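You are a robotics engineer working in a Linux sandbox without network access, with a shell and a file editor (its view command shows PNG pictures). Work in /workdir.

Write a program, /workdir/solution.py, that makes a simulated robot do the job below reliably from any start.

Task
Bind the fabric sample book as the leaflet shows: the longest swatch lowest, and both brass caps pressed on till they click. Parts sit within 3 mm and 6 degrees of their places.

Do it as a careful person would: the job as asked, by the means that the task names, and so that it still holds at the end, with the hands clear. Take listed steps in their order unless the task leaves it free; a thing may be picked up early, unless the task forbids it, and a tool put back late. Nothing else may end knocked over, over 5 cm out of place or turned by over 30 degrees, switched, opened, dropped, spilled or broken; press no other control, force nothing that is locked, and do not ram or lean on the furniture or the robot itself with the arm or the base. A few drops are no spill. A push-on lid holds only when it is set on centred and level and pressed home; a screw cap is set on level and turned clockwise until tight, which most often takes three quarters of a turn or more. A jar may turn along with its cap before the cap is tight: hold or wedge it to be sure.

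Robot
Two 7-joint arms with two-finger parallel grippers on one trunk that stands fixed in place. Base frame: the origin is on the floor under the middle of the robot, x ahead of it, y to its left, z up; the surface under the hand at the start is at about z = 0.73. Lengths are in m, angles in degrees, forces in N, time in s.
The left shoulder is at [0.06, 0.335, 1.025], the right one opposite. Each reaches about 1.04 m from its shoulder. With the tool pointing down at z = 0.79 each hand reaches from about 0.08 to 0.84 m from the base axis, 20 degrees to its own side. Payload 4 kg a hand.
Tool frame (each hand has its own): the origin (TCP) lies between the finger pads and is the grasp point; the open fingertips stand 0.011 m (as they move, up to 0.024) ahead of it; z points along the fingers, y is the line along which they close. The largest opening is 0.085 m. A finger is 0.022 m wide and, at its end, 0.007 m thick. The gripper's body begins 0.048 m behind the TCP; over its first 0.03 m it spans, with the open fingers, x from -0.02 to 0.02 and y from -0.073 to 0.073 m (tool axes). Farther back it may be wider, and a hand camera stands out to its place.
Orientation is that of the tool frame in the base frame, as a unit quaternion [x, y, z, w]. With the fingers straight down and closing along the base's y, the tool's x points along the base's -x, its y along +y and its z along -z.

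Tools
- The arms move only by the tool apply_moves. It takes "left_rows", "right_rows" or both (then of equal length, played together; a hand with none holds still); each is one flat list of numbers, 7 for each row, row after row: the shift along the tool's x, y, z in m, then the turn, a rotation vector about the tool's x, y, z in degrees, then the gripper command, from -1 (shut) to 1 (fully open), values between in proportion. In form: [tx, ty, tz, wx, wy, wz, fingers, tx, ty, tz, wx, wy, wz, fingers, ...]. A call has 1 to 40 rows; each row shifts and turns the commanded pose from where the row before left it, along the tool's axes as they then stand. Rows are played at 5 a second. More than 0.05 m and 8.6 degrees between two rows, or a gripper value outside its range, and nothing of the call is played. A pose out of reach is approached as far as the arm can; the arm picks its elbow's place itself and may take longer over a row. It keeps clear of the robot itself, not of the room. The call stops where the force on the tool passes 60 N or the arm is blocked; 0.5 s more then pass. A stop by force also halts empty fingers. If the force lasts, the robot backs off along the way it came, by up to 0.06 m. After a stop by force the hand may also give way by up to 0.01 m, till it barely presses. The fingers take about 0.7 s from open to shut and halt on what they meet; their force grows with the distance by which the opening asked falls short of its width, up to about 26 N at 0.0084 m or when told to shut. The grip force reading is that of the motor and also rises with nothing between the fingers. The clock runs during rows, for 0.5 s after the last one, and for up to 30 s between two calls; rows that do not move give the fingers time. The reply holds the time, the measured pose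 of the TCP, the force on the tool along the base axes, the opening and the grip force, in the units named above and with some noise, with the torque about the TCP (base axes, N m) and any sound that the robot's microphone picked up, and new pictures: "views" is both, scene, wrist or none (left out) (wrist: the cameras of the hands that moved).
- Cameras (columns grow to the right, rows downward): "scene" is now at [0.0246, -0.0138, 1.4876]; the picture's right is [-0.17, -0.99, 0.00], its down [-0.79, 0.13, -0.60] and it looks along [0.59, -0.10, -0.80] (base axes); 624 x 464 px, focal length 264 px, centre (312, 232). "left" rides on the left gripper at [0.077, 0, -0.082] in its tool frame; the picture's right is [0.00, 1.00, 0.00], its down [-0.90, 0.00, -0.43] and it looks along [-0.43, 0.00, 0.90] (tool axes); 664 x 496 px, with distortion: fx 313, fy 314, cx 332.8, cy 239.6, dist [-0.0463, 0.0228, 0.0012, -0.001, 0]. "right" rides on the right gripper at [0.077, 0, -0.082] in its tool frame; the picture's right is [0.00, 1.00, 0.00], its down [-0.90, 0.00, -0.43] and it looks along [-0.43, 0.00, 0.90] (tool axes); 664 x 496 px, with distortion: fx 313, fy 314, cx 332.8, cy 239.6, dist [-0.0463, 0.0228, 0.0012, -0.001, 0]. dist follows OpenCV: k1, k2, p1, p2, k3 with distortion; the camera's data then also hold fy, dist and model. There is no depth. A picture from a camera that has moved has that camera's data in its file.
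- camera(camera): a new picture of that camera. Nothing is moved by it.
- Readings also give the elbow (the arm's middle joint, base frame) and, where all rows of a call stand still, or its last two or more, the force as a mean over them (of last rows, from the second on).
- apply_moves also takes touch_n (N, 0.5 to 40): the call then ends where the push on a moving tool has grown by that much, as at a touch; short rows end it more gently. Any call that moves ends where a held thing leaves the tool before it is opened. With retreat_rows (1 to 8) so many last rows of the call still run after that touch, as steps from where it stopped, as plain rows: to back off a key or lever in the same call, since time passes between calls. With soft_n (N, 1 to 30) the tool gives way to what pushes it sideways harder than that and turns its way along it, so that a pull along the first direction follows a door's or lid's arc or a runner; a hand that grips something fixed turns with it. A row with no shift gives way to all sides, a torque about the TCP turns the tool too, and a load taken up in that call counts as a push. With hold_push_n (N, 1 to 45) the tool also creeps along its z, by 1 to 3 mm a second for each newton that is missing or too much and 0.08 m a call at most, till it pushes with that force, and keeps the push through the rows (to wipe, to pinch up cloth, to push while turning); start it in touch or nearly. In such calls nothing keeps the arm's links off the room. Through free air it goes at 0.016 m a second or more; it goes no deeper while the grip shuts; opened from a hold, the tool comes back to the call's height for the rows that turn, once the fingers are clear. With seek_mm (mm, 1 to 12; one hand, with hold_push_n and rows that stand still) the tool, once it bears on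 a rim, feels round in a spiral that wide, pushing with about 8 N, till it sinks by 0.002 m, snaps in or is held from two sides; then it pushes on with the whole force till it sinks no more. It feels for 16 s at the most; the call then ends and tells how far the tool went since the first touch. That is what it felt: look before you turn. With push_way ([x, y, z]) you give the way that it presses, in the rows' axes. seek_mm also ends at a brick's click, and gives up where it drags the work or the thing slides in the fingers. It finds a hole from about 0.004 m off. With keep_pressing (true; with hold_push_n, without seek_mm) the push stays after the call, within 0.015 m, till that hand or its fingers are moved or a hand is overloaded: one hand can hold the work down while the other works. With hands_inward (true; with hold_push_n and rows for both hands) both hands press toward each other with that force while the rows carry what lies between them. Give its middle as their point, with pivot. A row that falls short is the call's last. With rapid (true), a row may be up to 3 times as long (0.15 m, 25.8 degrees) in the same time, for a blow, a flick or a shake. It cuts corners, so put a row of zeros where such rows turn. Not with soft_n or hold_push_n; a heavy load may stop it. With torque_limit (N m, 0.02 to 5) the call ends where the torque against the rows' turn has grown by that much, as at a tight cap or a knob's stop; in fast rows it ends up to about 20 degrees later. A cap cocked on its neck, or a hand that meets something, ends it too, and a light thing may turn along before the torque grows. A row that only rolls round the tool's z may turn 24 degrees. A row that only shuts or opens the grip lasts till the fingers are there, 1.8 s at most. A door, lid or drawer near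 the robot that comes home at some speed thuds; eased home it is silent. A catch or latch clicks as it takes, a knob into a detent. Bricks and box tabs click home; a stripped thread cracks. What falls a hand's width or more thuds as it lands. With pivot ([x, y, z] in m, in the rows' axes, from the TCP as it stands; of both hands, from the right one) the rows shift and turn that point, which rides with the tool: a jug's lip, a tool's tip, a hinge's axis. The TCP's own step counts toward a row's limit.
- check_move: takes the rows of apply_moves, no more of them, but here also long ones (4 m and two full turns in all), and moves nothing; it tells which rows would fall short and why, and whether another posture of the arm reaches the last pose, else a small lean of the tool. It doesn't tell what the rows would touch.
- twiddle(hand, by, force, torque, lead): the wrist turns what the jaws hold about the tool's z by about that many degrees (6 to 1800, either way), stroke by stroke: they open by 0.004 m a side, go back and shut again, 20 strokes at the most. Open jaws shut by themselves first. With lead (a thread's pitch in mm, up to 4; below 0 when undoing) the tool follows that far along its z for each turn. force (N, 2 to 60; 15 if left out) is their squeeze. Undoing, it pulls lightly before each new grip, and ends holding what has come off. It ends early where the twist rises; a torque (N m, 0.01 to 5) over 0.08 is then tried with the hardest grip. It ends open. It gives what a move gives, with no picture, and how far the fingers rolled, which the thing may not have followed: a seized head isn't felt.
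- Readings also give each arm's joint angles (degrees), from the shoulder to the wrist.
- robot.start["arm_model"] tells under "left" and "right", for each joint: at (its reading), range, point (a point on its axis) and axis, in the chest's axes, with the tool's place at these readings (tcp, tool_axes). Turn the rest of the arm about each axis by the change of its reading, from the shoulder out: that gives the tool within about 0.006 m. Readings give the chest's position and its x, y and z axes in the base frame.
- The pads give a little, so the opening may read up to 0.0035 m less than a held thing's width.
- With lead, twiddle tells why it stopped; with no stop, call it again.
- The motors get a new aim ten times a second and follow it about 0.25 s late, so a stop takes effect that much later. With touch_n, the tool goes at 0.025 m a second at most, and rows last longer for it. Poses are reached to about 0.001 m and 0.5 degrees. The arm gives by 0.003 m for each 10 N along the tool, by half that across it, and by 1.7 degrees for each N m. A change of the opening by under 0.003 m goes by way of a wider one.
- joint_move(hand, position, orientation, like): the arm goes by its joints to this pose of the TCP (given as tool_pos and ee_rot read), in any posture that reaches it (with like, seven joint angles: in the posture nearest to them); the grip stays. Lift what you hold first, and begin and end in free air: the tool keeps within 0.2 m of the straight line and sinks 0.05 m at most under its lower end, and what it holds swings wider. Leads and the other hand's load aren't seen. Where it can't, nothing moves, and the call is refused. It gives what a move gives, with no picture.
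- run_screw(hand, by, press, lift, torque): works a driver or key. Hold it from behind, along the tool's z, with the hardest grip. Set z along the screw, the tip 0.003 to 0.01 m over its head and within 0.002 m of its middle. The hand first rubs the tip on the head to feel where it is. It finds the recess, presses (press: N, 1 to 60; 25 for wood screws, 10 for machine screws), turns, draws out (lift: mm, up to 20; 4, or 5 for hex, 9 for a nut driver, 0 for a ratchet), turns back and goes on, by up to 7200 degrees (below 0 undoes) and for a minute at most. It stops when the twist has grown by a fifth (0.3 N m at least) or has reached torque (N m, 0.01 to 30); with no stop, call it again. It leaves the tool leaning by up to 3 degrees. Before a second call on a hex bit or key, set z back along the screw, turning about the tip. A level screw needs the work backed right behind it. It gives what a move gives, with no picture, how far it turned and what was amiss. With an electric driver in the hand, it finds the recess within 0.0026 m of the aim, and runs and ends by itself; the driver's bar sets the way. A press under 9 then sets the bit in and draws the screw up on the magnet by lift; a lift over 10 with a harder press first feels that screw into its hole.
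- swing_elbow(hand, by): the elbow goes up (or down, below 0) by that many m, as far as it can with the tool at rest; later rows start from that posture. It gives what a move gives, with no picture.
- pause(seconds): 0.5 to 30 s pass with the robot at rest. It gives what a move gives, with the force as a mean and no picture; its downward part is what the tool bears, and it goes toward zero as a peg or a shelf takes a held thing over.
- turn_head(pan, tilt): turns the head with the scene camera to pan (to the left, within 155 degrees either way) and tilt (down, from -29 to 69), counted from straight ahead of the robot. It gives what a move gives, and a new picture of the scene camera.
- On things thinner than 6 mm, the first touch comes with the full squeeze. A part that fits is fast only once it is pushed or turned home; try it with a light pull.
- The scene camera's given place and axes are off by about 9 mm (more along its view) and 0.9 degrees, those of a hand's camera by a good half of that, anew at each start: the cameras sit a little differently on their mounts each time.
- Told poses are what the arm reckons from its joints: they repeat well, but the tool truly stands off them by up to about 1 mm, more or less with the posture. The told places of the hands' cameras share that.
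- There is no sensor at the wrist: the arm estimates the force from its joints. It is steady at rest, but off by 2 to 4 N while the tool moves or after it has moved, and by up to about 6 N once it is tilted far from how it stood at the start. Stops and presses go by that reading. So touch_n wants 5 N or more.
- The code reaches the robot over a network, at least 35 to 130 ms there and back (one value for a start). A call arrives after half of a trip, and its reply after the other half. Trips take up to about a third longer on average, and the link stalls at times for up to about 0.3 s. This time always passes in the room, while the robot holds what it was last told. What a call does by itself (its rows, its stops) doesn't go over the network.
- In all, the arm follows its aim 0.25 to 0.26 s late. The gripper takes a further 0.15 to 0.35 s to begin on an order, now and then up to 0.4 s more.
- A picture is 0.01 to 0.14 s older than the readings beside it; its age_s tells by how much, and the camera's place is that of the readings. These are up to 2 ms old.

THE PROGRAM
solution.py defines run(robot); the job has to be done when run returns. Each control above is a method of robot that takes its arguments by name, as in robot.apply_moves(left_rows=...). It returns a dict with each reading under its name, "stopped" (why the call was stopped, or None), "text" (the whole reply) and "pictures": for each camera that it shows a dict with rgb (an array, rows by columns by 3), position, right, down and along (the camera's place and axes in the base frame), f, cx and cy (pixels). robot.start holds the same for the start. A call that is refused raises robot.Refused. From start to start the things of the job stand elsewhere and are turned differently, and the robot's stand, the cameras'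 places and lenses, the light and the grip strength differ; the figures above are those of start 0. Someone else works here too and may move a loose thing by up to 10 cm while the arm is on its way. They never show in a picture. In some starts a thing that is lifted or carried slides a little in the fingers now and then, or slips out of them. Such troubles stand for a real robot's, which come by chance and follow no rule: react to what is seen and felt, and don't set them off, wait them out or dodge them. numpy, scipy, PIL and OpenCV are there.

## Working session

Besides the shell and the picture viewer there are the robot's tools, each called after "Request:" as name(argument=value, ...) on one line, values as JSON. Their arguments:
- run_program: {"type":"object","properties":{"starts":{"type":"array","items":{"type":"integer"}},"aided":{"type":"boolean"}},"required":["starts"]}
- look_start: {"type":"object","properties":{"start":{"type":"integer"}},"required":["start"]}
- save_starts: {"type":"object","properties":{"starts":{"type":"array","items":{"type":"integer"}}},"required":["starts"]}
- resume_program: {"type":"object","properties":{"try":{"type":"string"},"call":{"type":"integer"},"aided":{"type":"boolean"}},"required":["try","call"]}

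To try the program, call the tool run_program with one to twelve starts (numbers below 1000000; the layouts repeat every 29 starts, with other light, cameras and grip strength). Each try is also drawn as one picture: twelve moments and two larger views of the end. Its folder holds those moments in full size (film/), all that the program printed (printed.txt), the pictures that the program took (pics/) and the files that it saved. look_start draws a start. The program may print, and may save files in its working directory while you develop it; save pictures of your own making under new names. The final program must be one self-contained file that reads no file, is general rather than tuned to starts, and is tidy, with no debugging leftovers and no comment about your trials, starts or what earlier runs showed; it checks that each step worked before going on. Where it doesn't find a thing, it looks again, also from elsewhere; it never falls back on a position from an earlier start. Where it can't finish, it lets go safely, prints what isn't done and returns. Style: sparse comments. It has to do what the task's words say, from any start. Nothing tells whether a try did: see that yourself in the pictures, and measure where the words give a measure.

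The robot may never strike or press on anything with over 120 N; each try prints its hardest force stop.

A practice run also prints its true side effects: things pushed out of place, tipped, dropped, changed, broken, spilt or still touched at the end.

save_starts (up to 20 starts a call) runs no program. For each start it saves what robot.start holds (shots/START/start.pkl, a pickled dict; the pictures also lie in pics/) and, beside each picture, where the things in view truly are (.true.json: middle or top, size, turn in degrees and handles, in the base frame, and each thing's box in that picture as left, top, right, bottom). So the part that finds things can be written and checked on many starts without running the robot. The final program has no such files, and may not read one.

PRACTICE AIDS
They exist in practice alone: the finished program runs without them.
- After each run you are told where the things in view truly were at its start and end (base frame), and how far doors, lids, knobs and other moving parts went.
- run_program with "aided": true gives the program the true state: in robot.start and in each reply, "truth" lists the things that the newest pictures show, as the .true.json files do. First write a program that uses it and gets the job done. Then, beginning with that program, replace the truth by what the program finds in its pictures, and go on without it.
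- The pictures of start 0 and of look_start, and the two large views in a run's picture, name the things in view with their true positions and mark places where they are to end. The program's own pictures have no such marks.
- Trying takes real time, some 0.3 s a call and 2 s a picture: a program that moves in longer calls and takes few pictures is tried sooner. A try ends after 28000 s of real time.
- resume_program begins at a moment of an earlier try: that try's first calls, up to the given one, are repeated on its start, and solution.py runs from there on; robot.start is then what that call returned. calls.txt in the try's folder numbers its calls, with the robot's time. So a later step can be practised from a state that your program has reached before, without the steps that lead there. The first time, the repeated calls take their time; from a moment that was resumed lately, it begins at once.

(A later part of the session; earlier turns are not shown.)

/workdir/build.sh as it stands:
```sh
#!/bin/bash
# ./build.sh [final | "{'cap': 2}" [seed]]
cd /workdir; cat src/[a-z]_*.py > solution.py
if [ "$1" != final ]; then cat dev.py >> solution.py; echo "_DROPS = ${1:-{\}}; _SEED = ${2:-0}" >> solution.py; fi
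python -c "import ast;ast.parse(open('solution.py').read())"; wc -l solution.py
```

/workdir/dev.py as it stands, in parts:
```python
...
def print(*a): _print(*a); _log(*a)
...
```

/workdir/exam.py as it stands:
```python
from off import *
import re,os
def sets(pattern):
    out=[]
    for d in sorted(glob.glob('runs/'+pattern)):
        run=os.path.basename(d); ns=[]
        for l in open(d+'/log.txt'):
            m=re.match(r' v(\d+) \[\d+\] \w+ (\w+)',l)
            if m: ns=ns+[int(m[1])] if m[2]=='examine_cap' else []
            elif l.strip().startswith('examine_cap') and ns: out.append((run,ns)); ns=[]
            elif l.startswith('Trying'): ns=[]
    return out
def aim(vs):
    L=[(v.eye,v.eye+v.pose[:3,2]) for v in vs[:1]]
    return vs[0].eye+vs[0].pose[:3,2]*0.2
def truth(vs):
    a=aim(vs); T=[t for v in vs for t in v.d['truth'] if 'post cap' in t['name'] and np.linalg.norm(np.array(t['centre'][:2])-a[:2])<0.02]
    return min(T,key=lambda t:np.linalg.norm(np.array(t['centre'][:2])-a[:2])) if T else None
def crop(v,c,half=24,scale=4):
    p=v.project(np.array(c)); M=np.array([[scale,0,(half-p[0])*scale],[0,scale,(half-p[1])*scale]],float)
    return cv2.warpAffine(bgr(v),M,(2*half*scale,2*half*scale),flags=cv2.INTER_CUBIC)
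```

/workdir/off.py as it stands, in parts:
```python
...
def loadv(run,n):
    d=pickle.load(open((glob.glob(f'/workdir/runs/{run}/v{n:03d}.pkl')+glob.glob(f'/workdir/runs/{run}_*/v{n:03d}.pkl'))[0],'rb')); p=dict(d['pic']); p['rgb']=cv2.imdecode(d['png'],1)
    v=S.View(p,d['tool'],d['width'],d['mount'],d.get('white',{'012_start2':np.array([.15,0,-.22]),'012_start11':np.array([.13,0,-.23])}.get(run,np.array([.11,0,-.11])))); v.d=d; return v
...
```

```bash
cd /workdir; for s in 7 14 19 24; do echo == $s; grep -h "^    examine_cap\|^Trying\|^Making\|turnover\|shut to 0.0000: 0.0[01]" runs/027_start$s/log.txt | grep -v "shut to 0.0000: 0.000" | cut -c1-190; done
```

```text
== 7
    shut to 0.0000: 0.0147
Trying again to press a cap on till it clicks: PRACTICE drop of the post cap in row 3 of 6.
    examine_cap mid [731.4 110.6 775.2] tilt 0 mouth -180 truth [([0.732, 0.113, 0.775], 90.0, 0)]
    shut to 0.0000: 0.0147
    examine_cap mid [484.8 243.7 737. ] tilt 0 mouth -180 truth [([0.485, 0.245, 0.736], 30.0, 0), ([0.795, 0.125, 0.789], 93.0, 0)]
Trying again to press a cap on till it clicks: the fingers did not get the post cap.
    examine_cap False truth [([0.494, 0.292, 0.736], 32.0, 0), ([0.795, 0.125, 0.789], 93.0, 0)]
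    examine_cap mid [493.7 291.3 737.1] tilt 0 mouth -180 truth [([0.494, 0.292, 0.736], 32.0, 0), ([0.795, 0.125, 0.789], 93.0, 0)]
    shut to 0.0000: 0.0147
Trying again to press a cap on till it clicks: PRACTICE drop of the post cap in row 9 of 10.
    examine_cap mid [765.1  90.6 779.9] tilt 0 mouth -180 truth [([0.766, 0.092, 0.78], 74.0, 0), ([0.795, 0.125, 0.789], 93.0, 0)]
    shut to 0.0000: 0.0147
== 14
    shut to 0.0000: 0.0147
Trying again to press a cap on till it clicks: PRACTICE drop of the post cap in row 6 of 7.
    examine_cap mid [764.8  11.5 777.8] tilt 0 mouth -180 truth [([0.765, 0.012, 0.78], -75.0, 0)]
    shut to 0.0000: 0.0147
    examine_cap mid [492.8   2.1 735.2] tilt 0 mouth -180 truth [([0.493, 0.003, 0.736], 228.0, 0)]
    shut to 0.0000: 0.0147
Trying again to press a cap on till it clicks: PRACTICE drop of the post cap in row 8 of 9.
    examine_cap mid [773.2 -21.8 778.4] tilt 0 mouth -180 truth [([0.796, 0.016, 0.789], -79.0, 0), ([0.774, -0.021, 0.78], 241.0, 0)]
    shut to 0.0000: 0.0147
== 19
    shut to 0.0000: 0.0148
Trying again to press a cap on till it clicks: PRACTICE drop of the post cap in row 9 of 10.
    examine_cap mid [782.9  70.8 780.3] tilt 0 mouth -180 truth [([0.782, 0.071, 0.78], -51.0, 0)]
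    shut to 0.0000: 0.0148
    examine_cap mid [ 619.2 -197.8  736.3] tilt 0 mouth -180 truth [([0.618, -0.198, 0.736], -15.0, 0)]
    shut to 0.0000: 0.0144
Trying again to press a cap on till it clicks: PRACTICE drop of the post cap in row 4 of 5.
    examine_cap mid [ 630.5 -165.2  738. ] tilt 89 mouth 71 truth [([0.629, -0.165, 0.737], 253.0, 90)]
    turnover cost 3.4 right pick [71. 49.  0.] open 0.030 release [  0. -21.  -0.] mid [ 560.4 -183.5  737.8] tilt 19 mouth 0
    shut to 0.0000: 0.0148
    examine_cap mid [ 563.2 -181.6  736.9] tilt 0 mouth -180 truth [([0.562, -0.182, 0.736], 265.0, 0)]
    shut to 0.0000: 0.0148
== 24
    shut to 0.0000: 0.015
Trying again to press a cap on till it clicks: PRACTICE drop of the post cap in row 0 of 3.
    examine_cap mid [608.5 -42.5 780.6] tilt 177 mouth -26 truth [([0.444, -0.072, 0.736], 207.0, 0), ([0.611, -0.042, 0.78], 256.0, 180)]
    turnover cost 10.2 right pick [-6. 49. -0.] open 0.030 release [  0. -14.  -0.] mid [396.5 -27.5 739.6] tilt 114 mouth -1
Trying again to press a cap on till it clicks: the fingers did not get the post cap.
    examine_cap mid [623.2 -46.8 781.4] tilt 89 mouth 10 truth [([0.444, -0.072, 0.736], 207.0, 0), ([0.625, -0.047, 0.781], 11.0, 90)]
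    turnover cost 11.7 right pick [100.  14.   0.] open 0.024 release [90. 28.  0.] mid [396.5 -27.5 739.6] tilt 89 mouth 0
Trying again to press a cap on till it clicks: the fingers did not get the post cap.
    examine_cap mid [625.4 -45.8 781. ] tilt 90 mouth 9 truth [([0.444, -0.072, 0.736], 207.0, 0), ([0.627, -0.045, 0.78], 11.0, 90)]
    turnover cost 15.4 right pick [ 9. 49. -0.] open 0.030 release [  0. -21.   0.] mid [396.5 -27.5 739.6] tilt 20 mouth 0
Making room around the post cap.
    examine_cap False truth [([0.587, -0.01, 0.737], 10.0, 90)]
    examine_cap False truth [([0.444, -0.072, 0.736], 207.0, 0), ([0.587, -0.01, 0.737], 10.0, 90)]
    examine_cap mid [443.7 -71.2 735.6] tilt 0 mouth -180 truth [([0.444, -0.072, 0.736], 207.0, 0), ([0.587, -0.01, 0.737], 10.0, 90)]
    shut to 0.0000: 0.015
    examine_cap mid [585.2 -10.7 737.4] tilt 89 mouth -172 truth [([0.651, -0.044, 0.789], 199.0, 0), ([0.587, -0.01, 0.737], 10.0, 90)]
    turnover cost 8.1 left pick [-82.  49.   0.] open 0.030 release [90. -7. -0.] mid [396.5 -27.5 739.6] tilt 89 mouth -1
    shut to 0.0000: 0.0133
    examine_cap mid [396.  -23.3 736.3] tilt 92 mouth -3 truth [([0.651, -0.044, 0.789], 199.0, 0), ([0.396, -0.025, 0.737], 180.0, 88)]
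    turnover cost 3.7 left pick [-3. 49. -0.] open 0.030 release [  0. -21.   0.] mid [396.5 -27.5 739.6] tilt 22 mouth 0
    shut to 0.0000: 0.015
    examine_cap mid [399.  -25.6 734.8] tilt 0 mouth -180 truth [([0.651, -0.044, 0.789], 199.0, 0), ([0.399, -0.027, 0.736], 183.0, 0)]
    shut to 0.0000: 0.015
Trying again to press a cap on till it clicks: PRACTICE drop of the post cap in row 5 of 7.
    examine_cap mid [ 616.6 -105.3  738.4] tilt 179 mouth 49 truth [([0.619, -0.105, 0.736], -18.0, 180)]
    turnover cost 8.2 right pick [89. 49.  0.] open 0.030 release [  0. -14.  -0.] mid [442.3 -72.3 739.6] tilt 116 mouth -1
    shut to 0.0000: 0.015
    examine_cap mid [448.2 -70.2 736.1] tilt 92 mouth -4 truth [([0.448, -0.072, 0.737], 179.0, 90)]
    turnover cost 3.8 left pick [-4. 49. -0.] open 0.030 release [  0. -21.   0.] mid [396.5 -27.5 739.6] tilt 22 mouth -0
    shut to 0.0000: 0.015
    examine_cap mid [400.7 -27.1 735.1] tilt 0 mouth -180 truth [([0.401, -0.028, 0.736], 92.0, 0)]
    shut to 0.0000: 0.0143
```

```bash
cd /workdir && grep -n -A24 "^Making" runs/027_start24/log.txt | cut -c1-170; cat > t42.py <<'EOF'
from exam import *
for run,ns in sets('027_start24')[3:6]:
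    vs=[loadv(run,n) for n in ns]; print(ns,np.round(aim(vs),3),truth(vs) and truth(vs)['centre'])
EOF
python t42.py
```

```text
219:Making room around the post cap.
220-    feel short -0.4 off [0.1 0.1]
221-    slide post cap right ang [87. -0.  0.] wanted [ 3. 60.] went [ 4. 63.]
222-  MOVED brass post cap [ 0.625 -0.047  0.781] -> [ 0.587 -0.01   0.737] 10.0 90
223- v72 [377] right examine_cap t=438.3 j=[47, 44, 12, 86, 14, 31, -51]
224- v73 [380] right examine_cap t=439.8 j=[60, 37, 18, 102, 16, 24, -61]
225- v74 [383] right examine_cap t=441.5 j=[54, 53, 13, 66, 11, 44, -55]
226- v75 [386] right examine_cap t=443.3 j=[40, 50, 9, 71, 11, 38, -42]
227- v76 [389] right examine_cap t=445.0 j=[38, 37, 12, 101, 13, 20, -41]
228-    examine_cap False truth [([0.587, -0.01, 0.737], 10.0, 90)]
229- v77 [392] right examine_cap t=446.4 j=[44, 40, 13, 95, 12, 24, -45]
230- v78 [395] right examine_cap t=447.9 j=[58, 33, 21, 111, 14, 18, -55]
231- v79 [398] right examine_cap t=449.6 j=[52, 47, 13, 79, 11, 36, -52]
232- v80 [401] right examine_cap t=451.2 j=[35, 46, 8, 80, 11, 31, -38]
233- v81 [404] right examine_cap t=452.9 j=[30, 34, 10, 107, 13, 15, -35]
234-    examine_cap False truth [([0.444, -0.072, 0.736], 207.0, 0), ([0.587, -0.01, 0.737], 10.0, 90)]
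235- v82 [409] left examine_cap t=460.1 j=[78, 41, 25, 104, 11, 25, -70]
236- v83 [412] left examine_cap t=461.7 j=[95, 39, 31, 112, 11, 25, -81]
237- v84 [415] left examine_cap t=463.4 j=[74, 34, 29, 122, 16, 11, -67]
238- v85 [418] left examine_cap t=465.0 j=[66, 44, 20, 95, 11, 27, -63]
239- v86 [421] left examine_cap t=466.9 j=[78, 49, 20, 82, 11, 40, -74]
240-    examine_cap mid [443.7 -71.2 735.6] tilt 0 mouth -180 truth [([0.444, -0.072, 0.736], 207.0, 0), ([0.587, -0.01, 0.737], 10.0, 90)]
241- v87 [426] right approach t=475.3 j=[55, 31, 16, 118, 14, 17, -55]
242-    confirm post cap [441.8 -73.6 730.6] [0. 0. 0.]
243-    approach post cap right [441.8 -73.6 730.6] [0. 0. 0.] ang [ 0. 20.  0.] open 0.030 back -5 room 26.9 truth [([0.444, -0.072, 0.736], 207.0, 0), ([0.587, -0.01, 0
[72, 73, 74, 75, 76] [0.622 0.013 0.751] None
[77, 78, 79, 80, 81] [ 0.619 -0.046  0.751] None
[82, 83, 84, 85, 86] [ 0.44  -0.07   0.727] [0.444, -0.072, 0.736]
```

```bash
cd /workdir && ./build.sh final && python lint.py; awk 'length>120' solution.py | wc -l; grep -n "open(\|truth\|pickle\|PRACTICE" solution.py; cp solution.py v/solution_028.py; cp -r src v/src_028; tail -12 solution.py
```

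```text
1852 solution.py
0
        else:
            self.cap(index, 0)


def run(robot):
    binder = Binder(robot)
    try:
        binder.bind()
        print("The book is bound.")
    except Trouble as trouble:
        binder.finish()
        print(f"Not finished: {trouble}. Not on the posts: {', '.join(binder.missing()) or 'nothing'}.")
```

Request:
run_program(starts=[7105,8121,9137,10156,11172,12188])

```text
start 7105: the program ran to its end; ended at 508 s after 425 calls; force stops 0; side effects: none; picture: runs/028_start7105/film.png
truly, at the start (base frame, m): sample book back board middle [0.692, -0.048, 0.76], turned -90.0 degrees; blue twill swatch middle [0.704, -0.129, 0.744], turned -88.0 degrees; yellow tweed swatch middle [0.726, 0.125, 0.744], turned -86.0 degrees; green velvet swatch middle [0.565, -0.211, 0.744], turned -88.0 degrees; pink linen swatch middle [0.575, 0.038, 0.744], turned -86.0 degrees; grey wool swatch middle [0.562, 0.113, 0.744], turned -86.0 degrees; red canvas swatch middle [0.705, -0.205, 0.744], turned -88.0 degrees; teal corduroy swatch middle [0.542, -0.136, 0.744], turned -88.0 degrees; sample book clamp bar middle [0.692, 0.047, 0.746], turned -86.0 degrees; brass post cap middle [0.475, 0.095, 0.736], turned 8.0 degrees; brass post cap middle [0.514, -0.276, 0.736], turned -169.0 degrees; ribbed card rest middle [0.643, -0.17, 0.736], turned -88.0 degrees; ribbed card rest middle [0.659, 0.082, 0.736], turned -86.0 degrees; grey leg baluster middle [0.715, -0.485, 0.796], turned -90.0 degrees; dark leg collar middle [0.715, -0.485, 0.778], turned -90.0 degrees; new beech bobbin middle [0.775, -0.355, 0.742], turned -90.0 degrees
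truly, at the end (base frame, m): sample book back board middle [0.692, -0.048, 0.76], turned -88.0 degrees; blue twill swatch middle [0.695, -0.047, 0.744], turned -89.0 degrees; yellow tweed swatch middle [0.704, -0.047, 0.749], turned -89.0 degrees; green velvet swatch middle [0.712, -0.047, 0.753], turned -89.0 degrees; pink linen swatch middle [0.721, -0.046, 0.758], turned -89.0 degrees; grey wool swatch middle [0.729, -0.046, 0.762], turned -89.0 degrees; red canvas swatch middle [0.738, -0.046, 0.767], turned -89.0 degrees; teal corduroy swatch middle [0.746, -0.046, 0.771], turned -89.0 degrees; sample book clamp bar middle [0.762, -0.046, 0.777], turned -89.0 degrees; brass post cap middle [0.762, -0.031, 0.789], turned 6.0 degrees; brass post cap middle [0.763, -0.061, 0.789], turned -171.0 degrees; ribbed card rest middle [0.643, -0.17, 0.736], turned -88.0 degrees; ribbed card rest middle [0.659, 0.082, 0.736], turned -86.0 degrees; sample book leaflet middle [0.942, -0.048, 0.863], turned -90.0 degrees; new beech bobbin middle [0.775, -0.355, 0.742], turned -90.0 degrees
Trying again to press a cap on till it clicks: the post cap slipped out of the fingers.
Trying again to press a cap on till it clicks: the post cap slipped out of the fingers.
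The book is bound.

start 8121: the program ran to its end; ended at 381 s after 300 calls; force stops 0; side effects: none; picture: runs/028_start8121/film.png
truly, at the start (base frame, m): sample book back board middle [0.616, -0.065, 0.76], turned -91.0 degrees; blue twill swatch middle [0.668, -0.168, 0.744], turned -81.0 degrees; yellow tweed swatch middle [0.673, 0.132, 0.744], turned -86.0 degrees; green velvet swatch middle [0.54, -0.265, 0.744], turned -81.0 degrees; pink linen swatch middle [0.522, 0.045, 0.744], turned -86.0 degrees; grey wool swatch middle [0.509, 0.12, 0.744], turned -86.0 degrees; red canvas swatch middle [0.678, -0.243, 0.744], turned -81.0 degrees; teal corduroy swatch middle [0.508, -0.193, 0.744], turned -81.0 degrees; sample book clamp bar middle [0.639, 0.053, 0.746], turned -86.0 degrees; brass post cap middle [0.481, -0.086, 0.736], turned -135.0 degrees; brass post cap middle [0.759, -0.01, 0.736], turned 110.0 degrees; ribbed card rest middle [0.613, -0.215, 0.736], turned -81.0 degrees; black screw foot middle [0.665, -0.485, 0.841], turned -90.0 degrees; brass leg ferrule middle [0.665, -0.485, 0.826], turned -90.0 degrees; white leg bead middle [0.665, -0.485, 0.815], turned -90.0 degrees; new beech bobbin middle [0.725, -0.355, 0.742], turned -90.0 degrees
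truly, at the end (base frame, m): sample book back board middle [0.622, -0.064, 0.76], turned -90.0 degrees; blue twill swatch middle [0.625, -0.064, 0.744], turned -90.0 degrees; yellow tweed swatch middle [0.633, -0.064, 0.749], turned -90.0 degrees; green velvet swatch middle [0.642, -0.064, 0.753], turned -90.0 degrees; pink linen swatch middle [0.65, -0.064, 0.758], turned -90.0 degrees; grey wool swatch middle [0.659, -0.064, 0.762], turned -90.0 degrees; red canvas swatch middle [0.667, -0.064, 0.767], turned -90.0 degrees; teal corduroy swatch middle [0.675, -0.064, 0.771], turned -90.0 degrees; sample book clamp bar middle [0.691, -0.064, 0.777], turned -90.0 degrees; brass post cap middle [0.692, -0.079, 0.789], turned -137.0 degrees; brass post cap middle [0.692, -0.049, 0.789], turned 109.0 degrees; ribbed card rest middle [0.613, -0.215, 0.736], turned -81.0 degrees; ribbed card rest middle [0.606, 0.089, 0.736], turned -86.0 degrees; sample book leaflet middle [0.892, -0.048, 0.863], turned -90.0 degrees; new beech bobbin middle [0.725, -0.355, 0.742], turned -90.0 degrees
The book is bound.

start 9137: the program ran to its end; ended at 367 s after 306 calls; force stops 0; side effects: none; picture: runs/028_start9137/film.png
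truly, at the start (base frame, m): sample book back board middle [0.67, -0.061, 0.76], turned -90.0 degrees; blue twill swatch middle [0.664, -0.173, 0.744], turned -79.0 degrees; yellow tweed swatch middle [0.653, 0.114, 0.744], turned -90.0 degrees; green velvet swatch middle [0.538, -0.274, 0.744], turned -79.0 degrees; pink linen swatch middle [0.497, 0.037, 0.744], turned -90.0 degrees; grey wool swatch middle [0.488, 0.113, 0.744], turned -90.0 degrees; red canvas swatch middle [0.675, -0.248, 0.744], turned -79.0 degrees; teal corduroy swatch middle [0.504, -0.203, 0.744], turned -79.0 degrees; sample book clamp bar middle [0.614, 0.038, 0.746], turned -90.0 degrees; brass post cap middle [0.596, 0.167, 0.736], turned 0.0 degrees; brass post cap middle [0.497, -0.058, 0.736], turned 171.0 degrees; ribbed card rest middle [0.61, -0.222, 0.736], turned -79.0 degrees; black screw foot middle [0.665, -0.485, 0.841], turned -90.0 degrees; brass leg ferrule middle [0.665, -0.485, 0.826], turned -90.0 degrees; white leg bead middle [0.665, -0.485, 0.815], turned -90.0 degrees; new beech bobbin middle [0.725, -0.355, 0.742], turned -90.0 degrees
truly, at the end (base frame, m): sample book back board middle [0.673, -0.063, 0.76], turned -89.0 degrees; blue twill swatch middle [0.676, -0.063, 0.744], turned -89.0 degrees; yellow tweed swatch middle [0.684, -0.063, 0.749], turned -89.0 degrees; green velvet swatch middle [0.693, -0.063, 0.753], turned -89.0 degrees; pink linen swatch middle [0.701, -0.063, 0.758], turned -89.0 degrees; grey wool swatch middle [0.71, -0.063, 0.762], turned -89.0 degrees; red canvas swatch middle [0.718, -0.063, 0.767], turned -89.0 degrees; teal corduroy swatch middle [0.726, -0.062, 0.771], turned -89.0 degrees; sample book clamp bar middle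 [0.743, -0.062, 0.777], turned -90.0 degrees; brass post cap middle [0.743, -0.077, 0.789], turned 1.0 degrees; brass post cap middle [0.743, -0.047, 0.789], turned 173.0 degrees; ribbed card rest middle [0.584, 0.076, 0.736], turned -90.0 degrees; sample book leaflet middle [0.892, -0.048, 0.863], turned -90.0 degrees; ribbed card rest middle [0.61, -0.222, 0.736], turned -79.0 degrees; new beech bobbin middle [0.725, -0.355, 0.742], turned -90.0 degrees
The book is bound.

start 10156: the program ran to its end; ended at 405 s after 338 calls; force stops 0; side effects: none; picture: runs/028_start10156/film.png
truly, at the start (base frame, m): sample book back board middle [0.642, 0.052, 0.76], turned -90.0 degrees; blue twill swatch middle [0.682, -0.036, 0.744], turned -90.0 degrees; yellow tweed swatch middle [0.681, 0.216, 0.744], turned -90.0 degrees; green velvet swatch middle [0.54, -0.112, 0.744], turned -90.0 degrees; pink linen swatch middle [0.524, 0.141, 0.744], turned -90.0 degrees; grey wool swatch middle [0.516, 0.217, 0.744], turned -90.0 degrees; red canvas swatch middle [0.68, -0.112, 0.744], turned -90.0 degrees; teal corduroy swatch middle [0.52, -0.036, 0.744], turned -90.0 degrees; sample book clamp bar middle [0.641, 0.14, 0.746], turned -90.0 degrees; brass post cap middle [0.692, -0.189, 0.736], turned 127.0 degrees; brass post cap middle [0.434, 0.088, 0.736], turned -57.0 degrees; ribbed card rest middle [0.611, 0.178, 0.736], turned -90.0 degrees; ribbed card rest middle [0.62, -0.074, 0.736], turned -90.0 degrees; black screw foot middle [0.665, -0.385, 0.841], turned -90.0 degrees; brass leg ferrule middle [0.665, -0.385, 0.826], turned -90.0 degrees; white leg bead middle [0.665, -0.385, 0.815], turned -90.0 degrees
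truly, at the end (base frame, m): sample book back board middle [0.643, 0.053, 0.76], turned -90.0 degrees; blue twill swatch middle [0.646, 0.054, 0.744], turned -91.0 degrees; yellow tweed swatch middle [0.655, 0.054, 0.749], turned -91.0 degrees; green velvet swatch middle [0.663, 0.054, 0.753], turned -91.0 degrees; pink linen swatch middle [0.672, 0.053, 0.758], turned -91.0 degrees; grey wool swatch middle [0.68, 0.053, 0.762], turned -91.0 degrees; red canvas swatch middle [0.689, 0.053, 0.767], turned -91.0 degrees; teal corduroy swatch middle [0.697, 0.053, 0.771], turned -91.0 degrees; sample book clamp bar middle [0.713, 0.053, 0.777], turned -91.0 degrees; brass post cap middle [0.713, 0.038, 0.789], turned 127.0 degrees; brass post cap middle [0.713, 0.068, 0.789], turned -56.0 degrees; ribbed card rest middle [0.611, 0.178, 0.736], turned -90.0 degrees; ribbed card rest middle [0.62, -0.074, 0.736], turned -90.0 degrees; sample book leaflet middle [0.892, 0.052, 0.863], turned -90.0 degrees; new beech bobbin middle [0.725, -0.255, 0.742], turned -90.0 degrees
The book is bound.

start 11172: the program ran to its end; ended at 372 s after 313 calls; force stops 0; side effects: none; picture: runs/028_start11172/film.png
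truly, at the start (base frame, m): sample book back board middle [0.721, 0.105, 0.76], turned -86.0 degrees; blue twill swatch middle [0.72, -0.013, 0.744], turned -96.0 degrees; yellow tweed swatch middle [0.74, 0.266, 0.744], turned -90.0 degrees; green velvet swatch middle [0.571, -0.073, 0.744], turned -96.0 degrees; pink linen swatch middle [0.583, 0.19, 0.744], turned -90.0 degrees; grey wool swatch middle [0.575, 0.266, 0.744], turned -90.0 degrees; red canvas swatch middle [0.71, -0.089, 0.744], turned -96.0 degrees; teal corduroy swatch middle [0.559, 0.005, 0.744], turned -96.0 degrees; sample book clamp bar middle [0.7, 0.19, 0.746], turned -90.0 degrees; brass post cap middle [0.485, 0.245, 0.736], turned -60.0 degrees; brass post cap middle [0.581, 0.061, 0.736], turned -1.0 degrees; ribbed card rest middle [0.654, -0.044, 0.736], turned -96.0 degrees; black screw foot middle [0.715, -0.335, 0.841], turned -90.0 degrees; brass leg ferrule middle [0.715, -0.335, 0.826], turned -90.0 degrees; white leg bead middle [0.715, -0.335, 0.815], turned -90.0 degrees; ribbed card rest middle [0.67, 0.228, 0.736], turned -90.0 degrees
truly, at the end (base frame, m): sample book back board middle [0.725, 0.107, 0.76], turned -87.0 degrees; blue twill swatch middle [0.728, 0.108, 0.744], turned -86.0 degrees; yellow tweed swatch middle [0.736, 0.108, 0.749], turned -86.0 degrees; green velvet swatch middle [0.745, 0.109, 0.753], turned -86.0 degrees; pink linen swatch middle [0.753, 0.109, 0.758], turned -86.0 degrees; grey wool swatch middle [0.762, 0.109, 0.762], turned -86.0 degrees; red canvas swatch middle [0.77, 0.11, 0.767], turned -86.0 degrees; teal corduroy swatch middle [0.779, 0.11, 0.771], turned -86.0 degrees; sample book clamp bar middle [0.795, 0.111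, 0.777], turned -86.0 degrees; brass post cap middle [0.796, 0.096, 0.789], turned -98.0 degrees; brass post cap middle [0.794, 0.126, 0.789], turned 4.0 degrees; ribbed card rest middle [0.67, 0.228, 0.736], turned -90.0 degrees; sample book leaflet middle [0.942, 0.102, 0.863], turned -90.0 degrees; ribbed card rest middle [0.654, -0.044, 0.736], turned -96.0 degrees; black screw foot middle [0.715, -0.335, 0.841], turned -90.0 degrees; white leg bead middle [0.715, -0.335, 0.815], turned -90.0 degrees
The book is bound.

start 12188: the program ran to its end; ended at 390 s after 322 calls; force stops 0; side effects: none; picture: runs/028_start12188/film.png
truly, at the start (base frame, m): sample book back board middle [0.633, -0.106, 0.76], turned -91.0 degrees; blue twill swatch middle [0.632, -0.186, 0.744], turned -90.0 degrees; yellow tweed swatch middle [0.609, 0.082, 0.744], turned -87.0 degrees; green velvet swatch middle [0.49, -0.262, 0.744], turned -90.0 degrees; pink linen swatch middle [0.456, -0.001, 0.744], turned -87.0 degrees; grey wool swatch middle [0.444, 0.074, 0.744], turned -87.0 degrees; red canvas swatch middle [0.63, -0.262, 0.744], turned -90.0 degrees; teal corduroy swatch middle [0.47, -0.186, 0.744], turned -90.0 degrees; sample book clamp bar middle [0.573, 0.004, 0.746], turned -87.0 degrees; brass post cap middle [0.674, -0.337, 0.736], turned -100.0 degrees; brass post cap middle [0.476, -0.324, 0.736], turned -65.0 degrees; black screw foot middle [0.615, -0.535, 0.841], turned -90.0 degrees; brass leg ferrule middle [0.615, -0.535, 0.826], turned -90.0 degrees; white leg bead middle [0.615, -0.535, 0.815], turned -90.0 degrees; grey leg baluster middle [0.615, -0.535, 0.796], turned -90.0 degrees; ribbed card rest middle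 [0.541, 0.041, 0.736], turned -87.0 degrees
truly, at the end (base frame, m): sample book back board middle [0.637, -0.104, 0.76], turned -91.0 degrees; blue twill swatch middle [0.64, -0.105, 0.744], turned -90.0 degrees; yellow tweed swatch middle [0.648, -0.104, 0.749], turned -91.0 degrees; green velvet swatch middle [0.657, -0.104, 0.753], turned -91.0 degrees; pink linen swatch middle [0.665, -0.105, 0.758], turned -91.0 degrees; grey wool swatch middle [0.674, -0.105, 0.762], turned -91.0 degrees; red canvas swatch middle [0.683, -0.105, 0.767], turned -91.0 degrees; teal corduroy swatch middle [0.691, -0.105, 0.771], turned -91.0 degrees; sample book clamp bar middle [0.706, -0.105, 0.777], turned -91.0 degrees; brass post cap middle [0.707, -0.09, 0.789], turned -102.0 degrees; brass post cap middle [0.707, -0.12, 0.789], turned -125.0 degrees; ribbed card rest middle [0.57, -0.224, 0.736], turned -90.0 degrees; sample book leaflet middle [0.842, -0.098, 0.863], turned -90.0 degrees; ribbed card rest middle [0.541, 0.041, 0.736], turned -87.0 degrees; new beech bobbin middle [0.675, -0.405, 0.742], turned -90.0 degrees
The book is bound.
```

View /workdir/runs/028_start7105/film.png

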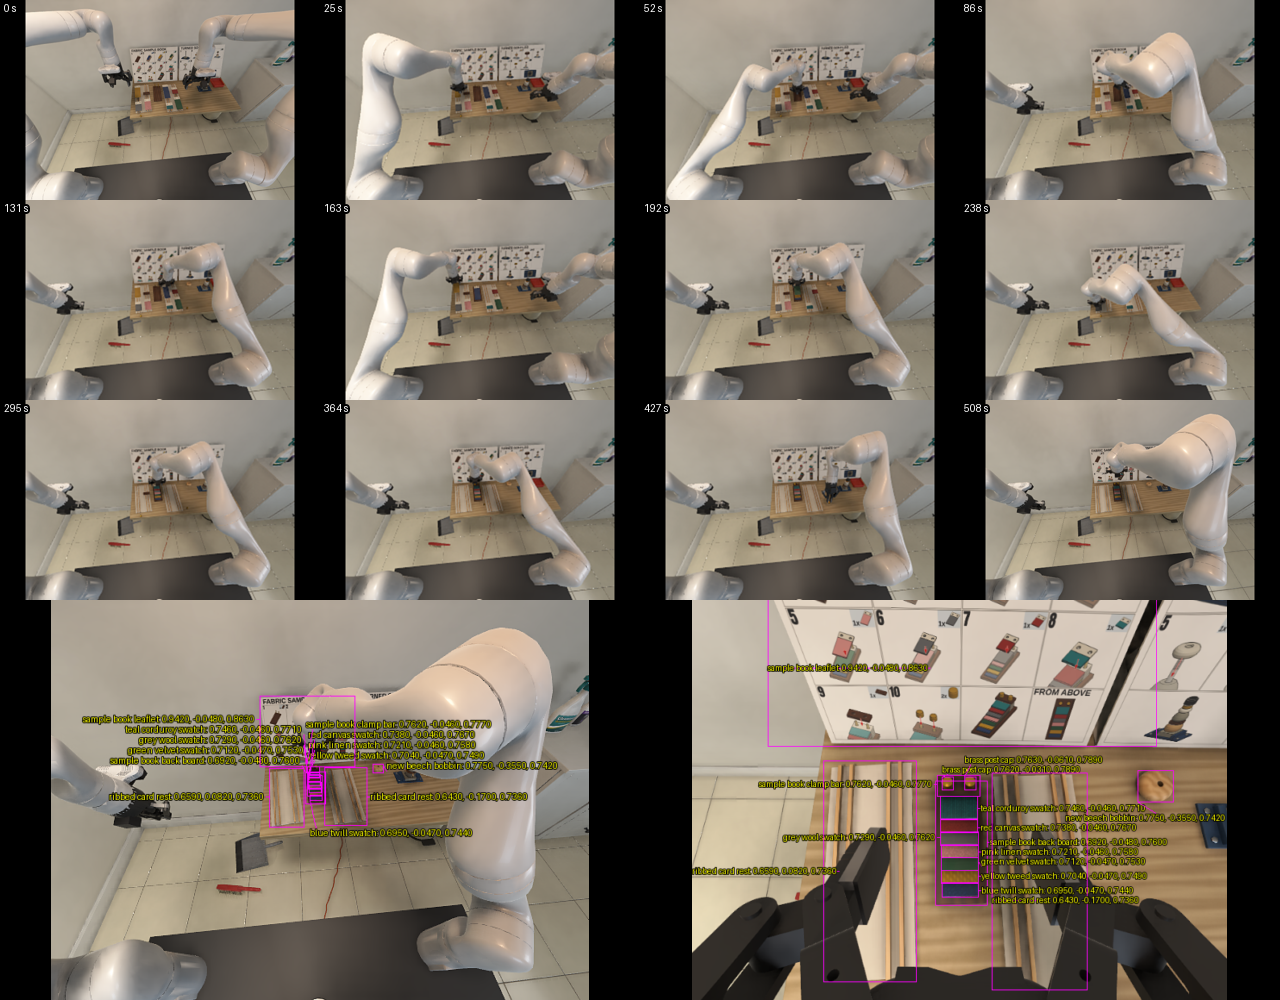

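Request:
run_program(starts=[13204,14220,15236,16252,17268,18291])

```text
start 13204: the program ran to its end; ended at 371 s after 300 calls; force stops 0; side effects: none; picture: runs/029_start13204/film.png
truly, at the start (base frame, m): sample book back board middle [0.671, -0.082, 0.76], turned -85.0 degrees; blue twill swatch middle [0.656, -0.176, 0.744], turned -85.0 degrees; yellow tweed swatch middle [0.69, 0.116, 0.744], turned -90.0 degrees; green velvet swatch middle [0.522, -0.264, 0.744], turned -85.0 degrees; pink linen swatch middle [0.533, 0.04, 0.744], turned -90.0 degrees; grey wool swatch middle [0.525, 0.116, 0.744], turned -90.0 degrees; red canvas swatch middle [0.661, -0.252, 0.744], turned -85.0 degrees; teal corduroy swatch middle [0.495, -0.19, 0.744], turned -85.0 degrees; sample book clamp bar middle [0.65, 0.04, 0.746], turned -90.0 degrees; brass post cap middle [0.549, 0.169, 0.736], turned 36.0 degrees; brass post cap middle [0.535, -0.106, 0.736], turned 160.0 degrees; ribbed card rest middle [0.598, -0.219, 0.736], turned -85.0 degrees; ribbed card rest middle [0.62, 0.078, 0.736], turned -90.0 degrees; grey leg baluster middle [0.665, -0.485, 0.796], turned -90.0 degrees; dark leg collar middle [0.665, -0.485, 0.778], turned -90.0 degrees; split grey bobbin middle [0.665, -0.485, 0.76], turned -90.0 degrees
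truly, at the end (base frame, m): sample book back board middle [0.675, -0.082, 0.76], turned -84.0 degrees; blue twill swatch middle [0.677, -0.081, 0.744], turned -84.0 degrees; yellow tweed swatch middle [0.686, -0.08, 0.749], turned -84.0 degrees; green velvet swatch middle [0.694, -0.08, 0.753], turned -84.0 degrees; pink linen swatch middle [0.703, -0.079, 0.758], turned -84.0 degrees; grey wool swatch middle [0.711, -0.078, 0.762], turned -84.0 degrees; red canvas swatch middle [0.719, -0.077, 0.767], turned -84.0 degrees; teal corduroy swatch middle [0.728, -0.076, 0.771], turned -84.0 degrees; sample book clamp bar middle [0.744, -0.074, 0.777], turned -84.0 degrees; brass post cap middle [0.746, -0.089, 0.789], turned -19.0 degrees; brass post cap middle [0.743, -0.059, 0.789], turned 167.0 degrees; sample book leaflet middle [0.885, -0.048, 0.863], turned -90.0 degrees; ribbed card rest middle [0.62, 0.078, 0.736], turned -90.0 degrees; ribbed card rest middle [0.598, -0.219, 0.736], turned -85.0 degrees; new beech bobbin middle [0.725, -0.355, 0.742], turned -90.0 degrees; black screw foot middle [0.665, -0.485, 0.841], turned -90.0 degrees
The book is bound.

start 14220: the program ran to its end; ended at 429 s after 307 calls; force stops 0; side effects: none; picture: runs/029_start14220/film.png
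truly, at the start (base frame, m): sample book back board middle [0.621, 0.098, 0.76], turned 91.0 degrees; blue twill swatch middle [0.682, 0.013, 0.744], turned -92.0 degrees; yellow tweed swatch middle [0.66, 0.265, 0.744], turned -88.0 degrees; green velvet swatch middle [0.538, -0.059, 0.744], turned -92.0 degrees; pink linen swatch middle [0.505, 0.184, 0.744], turned -88.0 degrees; grey wool swatch middle [0.495, 0.26, 0.744], turned -88.0 degrees; red canvas swatch middle [0.678, -0.063, 0.744], turned -92.0 degrees; teal corduroy swatch middle [0.52, 0.018, 0.744], turned -92.0 degrees; sample book clamp bar middle [0.622, 0.188, 0.746], turned -88.0 degrees; brass post cap middle [0.767, 0.129, 0.736], turned -128.0 degrees; brass post cap middle [0.531, -0.121, 0.736], turned -7.0 degrees; black screw foot middle [0.665, -0.335, 0.841], turned -90.0 degrees; ribbed card rest middle [0.619, -0.024, 0.736], turned -92.0 degrees; brass leg ferrule middle [0.665, -0.335, 0.826], turned -90.0 degrees; white leg bead middle [0.665, -0.335, 0.815], turned -90.0 degrees; grey leg baluster middle [0.665, -0.335, 0.796], turned -90.0 degrees
truly, at the end (base frame, m): sample book back board middle [0.622, 0.098, 0.76], turned 92.0 degrees; blue twill swatch middle [0.619, 0.099, 0.744], turned 93.0 degrees; yellow tweed swatch middle [0.61, 0.099, 0.749], turned 93.0 degrees; green velvet swatch middle [0.602, 0.098, 0.753], turned 93.0 degrees; pink linen swatch middle [0.593, 0.098, 0.758], turned 93.0 degrees; grey wool swatch middle [0.585, 0.098, 0.762], turned 93.0 degrees; red canvas swatch middle [0.576, 0.098, 0.767], turned 93.0 degrees; teal corduroy swatch middle [0.568, 0.097, 0.771], turned 93.0 degrees; sample book clamp bar middle [0.552, 0.096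, 0.777], turned 93.0 degrees; brass post cap middle [0.552, 0.081, 0.789], turned -125.0 degrees; brass post cap middle [0.551, 0.111, 0.789], turned -5.0 degrees; ribbed card rest middle [0.591, 0.225, 0.736], turned -88.0 degrees; ribbed card rest middle [0.619, -0.024, 0.736], turned -92.0 degrees
The book is bound.

start 15236: the program ran to its end; ended at 375 s after 315 calls; force stops 0; side effects: none; picture: runs/029_start15236/film.png
truly, at the start (base frame, m): sample book back board middle [0.661, 0.062, 0.76], turned -90.0 degrees; blue twill swatch middle [0.732, -0.036, 0.744], turned -90.0 degrees; yellow tweed swatch middle [0.725, 0.225, 0.744], turned -88.0 degrees; green velvet swatch middle [0.59, -0.112, 0.744], turned -90.0 degrees; pink linen swatch middle [0.57, 0.144, 0.744], turned -88.0 degrees; grey wool swatch middle [0.56, 0.22, 0.744], turned -88.0 degrees; red canvas swatch middle [0.73, -0.112, 0.744], turned -90.0 degrees; teal corduroy swatch middle [0.57, -0.036, 0.744], turned -90.0 degrees; sample book clamp bar middle [0.687, 0.148, 0.746], turned -88.0 degrees; brass post cap middle [0.527, -0.171, 0.736], turned -157.0 degrees; brass post cap middle [0.49, -0.003, 0.736], turned 36.0 degrees; ribbed card rest middle [0.67, -0.074, 0.736], turned -90.0 degrees; black screw foot middle [0.715, -0.385, 0.841], turned -90.0 degrees; brass leg ferrule middle [0.715, -0.385, 0.826], turned -90.0 degrees; new beech bobbin middle [0.775, -0.255, 0.742], turned -90.0 degrees; white leg bead middle [0.715, -0.385, 0.815], turned -90.0 degrees
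truly, at the end (base frame, m): sample book back board middle [0.668, 0.064, 0.76], turned -89.0 degrees; blue twill swatch middle [0.67, 0.063, 0.744], turned -89.0 degrees; yellow tweed swatch middle [0.679, 0.063, 0.749], turned -89.0 degrees; green velvet swatch middle [0.688, 0.064, 0.753], turned -89.0 degrees; pink linen swatch middle [0.696, 0.064, 0.758], turned -89.0 degrees; grey wool swatch middle [0.705, 0.064, 0.762], turned -89.0 degrees; red canvas swatch middle [0.713, 0.065, 0.767], turned -89.0 degrees; teal corduroy swatch middle [0.722, 0.065, 0.771], turned -89.0 degrees; sample book clamp bar middle [0.737, 0.065, 0.777], turned -89.0 degrees; brass post cap middle [0.737, 0.08, 0.789], turned -155.0 degrees; brass post cap middle [0.738, 0.05, 0.789], turned 38.0 degrees; ribbed card rest middle [0.656, 0.185, 0.736], turned -88.0 degrees; ribbed card rest middle [0.67, -0.074, 0.736], turned -90.0 degrees; black screw foot middle [0.715, -0.385, 0.841], turned -90.0 degrees; white leg bead middle [0.715, -0.385, 0.815], turned -90.0 degrees; grey leg baluster middle [0.715, -0.385, 0.796], turned -90.0 degrees
The book is bound.

start 16252: the program ran to its end; ended at 406 s after 327 calls; force stops 0; side effects: none; picture: runs/029_start16252/film.png
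truly, at the start (base frame, m): sample book back board middle [0.706, 0.041, 0.76], turned -85.0 degrees; blue twill swatch middle [0.709, -0.043, 0.744], turned -90.0 degrees; yellow tweed swatch middle [0.72, 0.228, 0.744], turned -84.0 degrees; green velvet swatch middle [0.567, -0.12, 0.744], turned -90.0 degrees; pink linen swatch middle [0.572, 0.136, 0.744], turned -84.0 degrees; grey wool swatch middle [0.556, 0.211, 0.744], turned -84.0 degrees; red canvas swatch middle [0.707, -0.119, 0.744], turned -90.0 degrees; teal corduroy swatch middle [0.547, -0.044, 0.744], turned -90.0 degrees; sample book clamp bar middle [0.688, 0.148, 0.746], turned -84.0 degrees; brass post cap middle [0.577, 0.059, 0.736], turned 30.0 degrees; brass post cap middle [0.512, -0.183, 0.736], turned -62.0 degrees; ribbed card rest middle [0.654, 0.183, 0.736], turned -84.0 degrees; ribbed card rest middle [0.647, -0.082, 0.736], turned -90.0 degrees
truly, at the end (base frame, m): sample book back board middle [0.711, 0.042, 0.76], turned -84.0 degrees; blue twill swatch middle [0.714, 0.043, 0.744], turned -84.0 degrees; yellow tweed swatch middle [0.723, 0.044, 0.749], turned -84.0 degrees; green velvet swatch middle [0.731, 0.045, 0.753], turned -84.0 degrees; pink linen swatch middle [0.739, 0.045, 0.758], turned -84.0 degrees; grey wool swatch middle [0.748, 0.046, 0.762], turned -84.0 degrees; red canvas swatch middle [0.756, 0.047, 0.767], turned -84.0 degrees; teal corduroy swatch middle [0.765, 0.048, 0.771], turned -84.0 degrees; sample book clamp bar middle [0.781, 0.049, 0.777], turned -84.0 degrees; brass post cap middle [0.779, 0.064, 0.789], turned 37.0 degrees; brass post cap middle [0.782, 0.034, 0.789], turned -36.0 degrees; ribbed card rest middle [0.647, -0.082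, 0.736], turned -90.0 degrees; ribbed card rest middle [0.654, 0.183, 0.736], turned -84.0 degrees; sample book leaflet middle [0.939, 0.055, 0.863], turned -90.0 degrees; new beech bobbin middle [0.775, -0.255, 0.742], turned -90.0 degrees
The book is bound.

start 17268: the program ran to its end; ended at 366 s after 309 calls; force stops 0; side effects: none; picture: runs/029_start17268/film.png
truly, at the start (base frame, m): sample book back board middle [0.647, 0.091, 0.76], turned -90.0 degrees; blue twill swatch middle [0.682, 0.014, 0.744], turned -90.0 degrees; yellow tweed swatch middle [0.685, 0.265, 0.744], turned -91.0 degrees; green velvet swatch middle [0.54, -0.062, 0.744], turned -90.0 degrees; pink linen swatch middle [0.526, 0.192, 0.744], turned -91.0 degrees; grey wool swatch middle [0.52, 0.268, 0.744], turned -91.0 degrees; red canvas swatch middle [0.68, -0.062, 0.744], turned -90.0 degrees; teal corduroy swatch middle [0.52, 0.014, 0.744], turned -90.0 degrees; sample book clamp bar middle [0.643, 0.19, 0.746], turned -91.0 degrees; brass post cap middle [0.474, 0.116, 0.736], turned -1.0 degrees; brass post cap middle [0.523, 0.082, 0.736], turned 25.0 degrees; ribbed card rest middle [0.62, -0.024, 0.736], turned -90.0 degrees; black screw foot middle [0.665, -0.335, 0.841], turned -90.0 degrees; brass leg ferrule middle [0.665, -0.335, 0.826], turned -90.0 degrees; white leg bead middle [0.665, -0.335, 0.815], turned -90.0 degrees; grey leg baluster middle [0.665, -0.335, 0.796], turned -90.0 degrees
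truly, at the end (base frame, m): sample book back board middle [0.698, 0.12, 0.76], turned -90.0 degrees; blue twill swatch middle [0.702, 0.12, 0.744], turned -90.0 degrees; yellow tweed swatch middle [0.71, 0.12, 0.749], turned -90.0 degrees; green velvet swatch middle [0.719, 0.12, 0.753], turned -90.0 degrees; pink linen swatch middle [0.727, 0.12, 0.758], turned -90.0 degrees; grey wool swatch middle [0.735, 0.119, 0.762], turned -90.0 degrees; red canvas swatch middle [0.744, 0.119, 0.767], turned -90.0 degrees; teal corduroy swatch middle [0.752, 0.119, 0.771], turned -90.0 degrees; sample book clamp bar middle [0.768, 0.119, 0.777], turned -90.0 degrees; brass post cap middle [0.769, 0.134, 0.789], turned 0.0 degrees; brass post cap middle [0.768, 0.104, 0.789], turned 27.0 degrees; black screw foot middle [0.665, -0.335, 0.841], turned -90.0 degrees; sample book leaflet middle [0.892, 0.102, 0.863], turned -90.0 degrees; ribbed card rest middle [0.614, 0.228, 0.736], turned -91.0 degrees; white leg bead middle [0.665, -0.335, 0.815], turned -90.0 degrees; ribbed card rest middle [0.62, -0.024, 0.736], turned -90.0 degrees
The book is bound.

start 18291: the program ran to its end; ended at 428 s after 368 calls; force stops 0; side effects: none; picture: runs/029_start18291/film.png
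truly, at the start (base frame, m): sample book back board middle [0.642, -0.048, 0.76], turned -90.0 degrees; blue twill swatch middle [0.689, -0.132, 0.744], turned -91.0 degrees; yellow tweed swatch middle [0.683, 0.114, 0.744], turned -96.0 degrees; green velvet swatch middle [0.545, -0.206, 0.744], turned -91.0 degrees; pink linen swatch middle [0.518, 0.055, 0.744], turned -96.0 degrees; grey wool swatch middle [0.519, 0.131, 0.744], turned -96.0 degrees; red canvas swatch middle [0.685, -0.208, 0.744], turned -91.0 degrees; teal corduroy swatch middle [0.527, -0.13, 0.744], turned -91.0 degrees; sample book clamp bar middle [0.635, 0.042, 0.746], turned -96.0 degrees; brass post cap middle [0.461, -0.034, 0.736], turned 155.0 degrees; brass post cap middle [0.739, -0.271, 0.736], turned 178.0 degrees; black screw foot middle [0.665, -0.485, 0.841], turned -90.0 degrees; brass leg ferrule middle [0.665, -0.485, 0.826], turned -90.0 degrees; white leg bead middle [0.665, -0.485, 0.815], turned -90.0 degrees; grey leg baluster middle [0.665, -0.485, 0.796], turned -90.0 degrees; dark leg collar middle [0.665, -0.485, 0.778], turned -90.0 degrees
truly, at the end (base frame, m): sample book back board middle [0.644, -0.048, 0.76], turned -90.0 degrees; blue twill swatch middle [0.647, -0.049, 0.744], turned -89.0 degrees; yellow tweed swatch middle [0.656, -0.049, 0.749], turned -89.0 degrees; green velvet swatch middle [0.664, -0.048, 0.753], turned -90.0 degrees; pink linen swatch middle [0.673, -0.048, 0.758], turned -90.0 degrees; grey wool swatch middle [0.681, -0.048, 0.762], turned -90.0 degrees; red canvas swatch middle [0.69, -0.048, 0.767], turned -90.0 degrees; teal corduroy swatch middle [0.698, -0.048, 0.771], turned -90.0 degrees; sample book clamp bar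 middle [0.714, -0.047, 0.777], turned -90.0 degrees; brass post cap middle [0.714, -0.063, 0.789], turned 150.0 degrees; brass post cap middle [0.714, -0.033, 0.789], turned 180.0 degrees; ribbed card rest middle [0.626, -0.169, 0.736], turned -91.0 degrees; ribbed card rest middle [0.609, 0.083, 0.736], turned -96.0 degrees; sample book leaflet middle [0.892, -0.048, 0.863], turned -90.0 degrees; new beech bobbin middle [0.725, -0.355, 0.742], turned -90.0 degrees
Trying again to put the red swatch on the posts: the red swatch slipped out of the fingers.
The book is bound.
```

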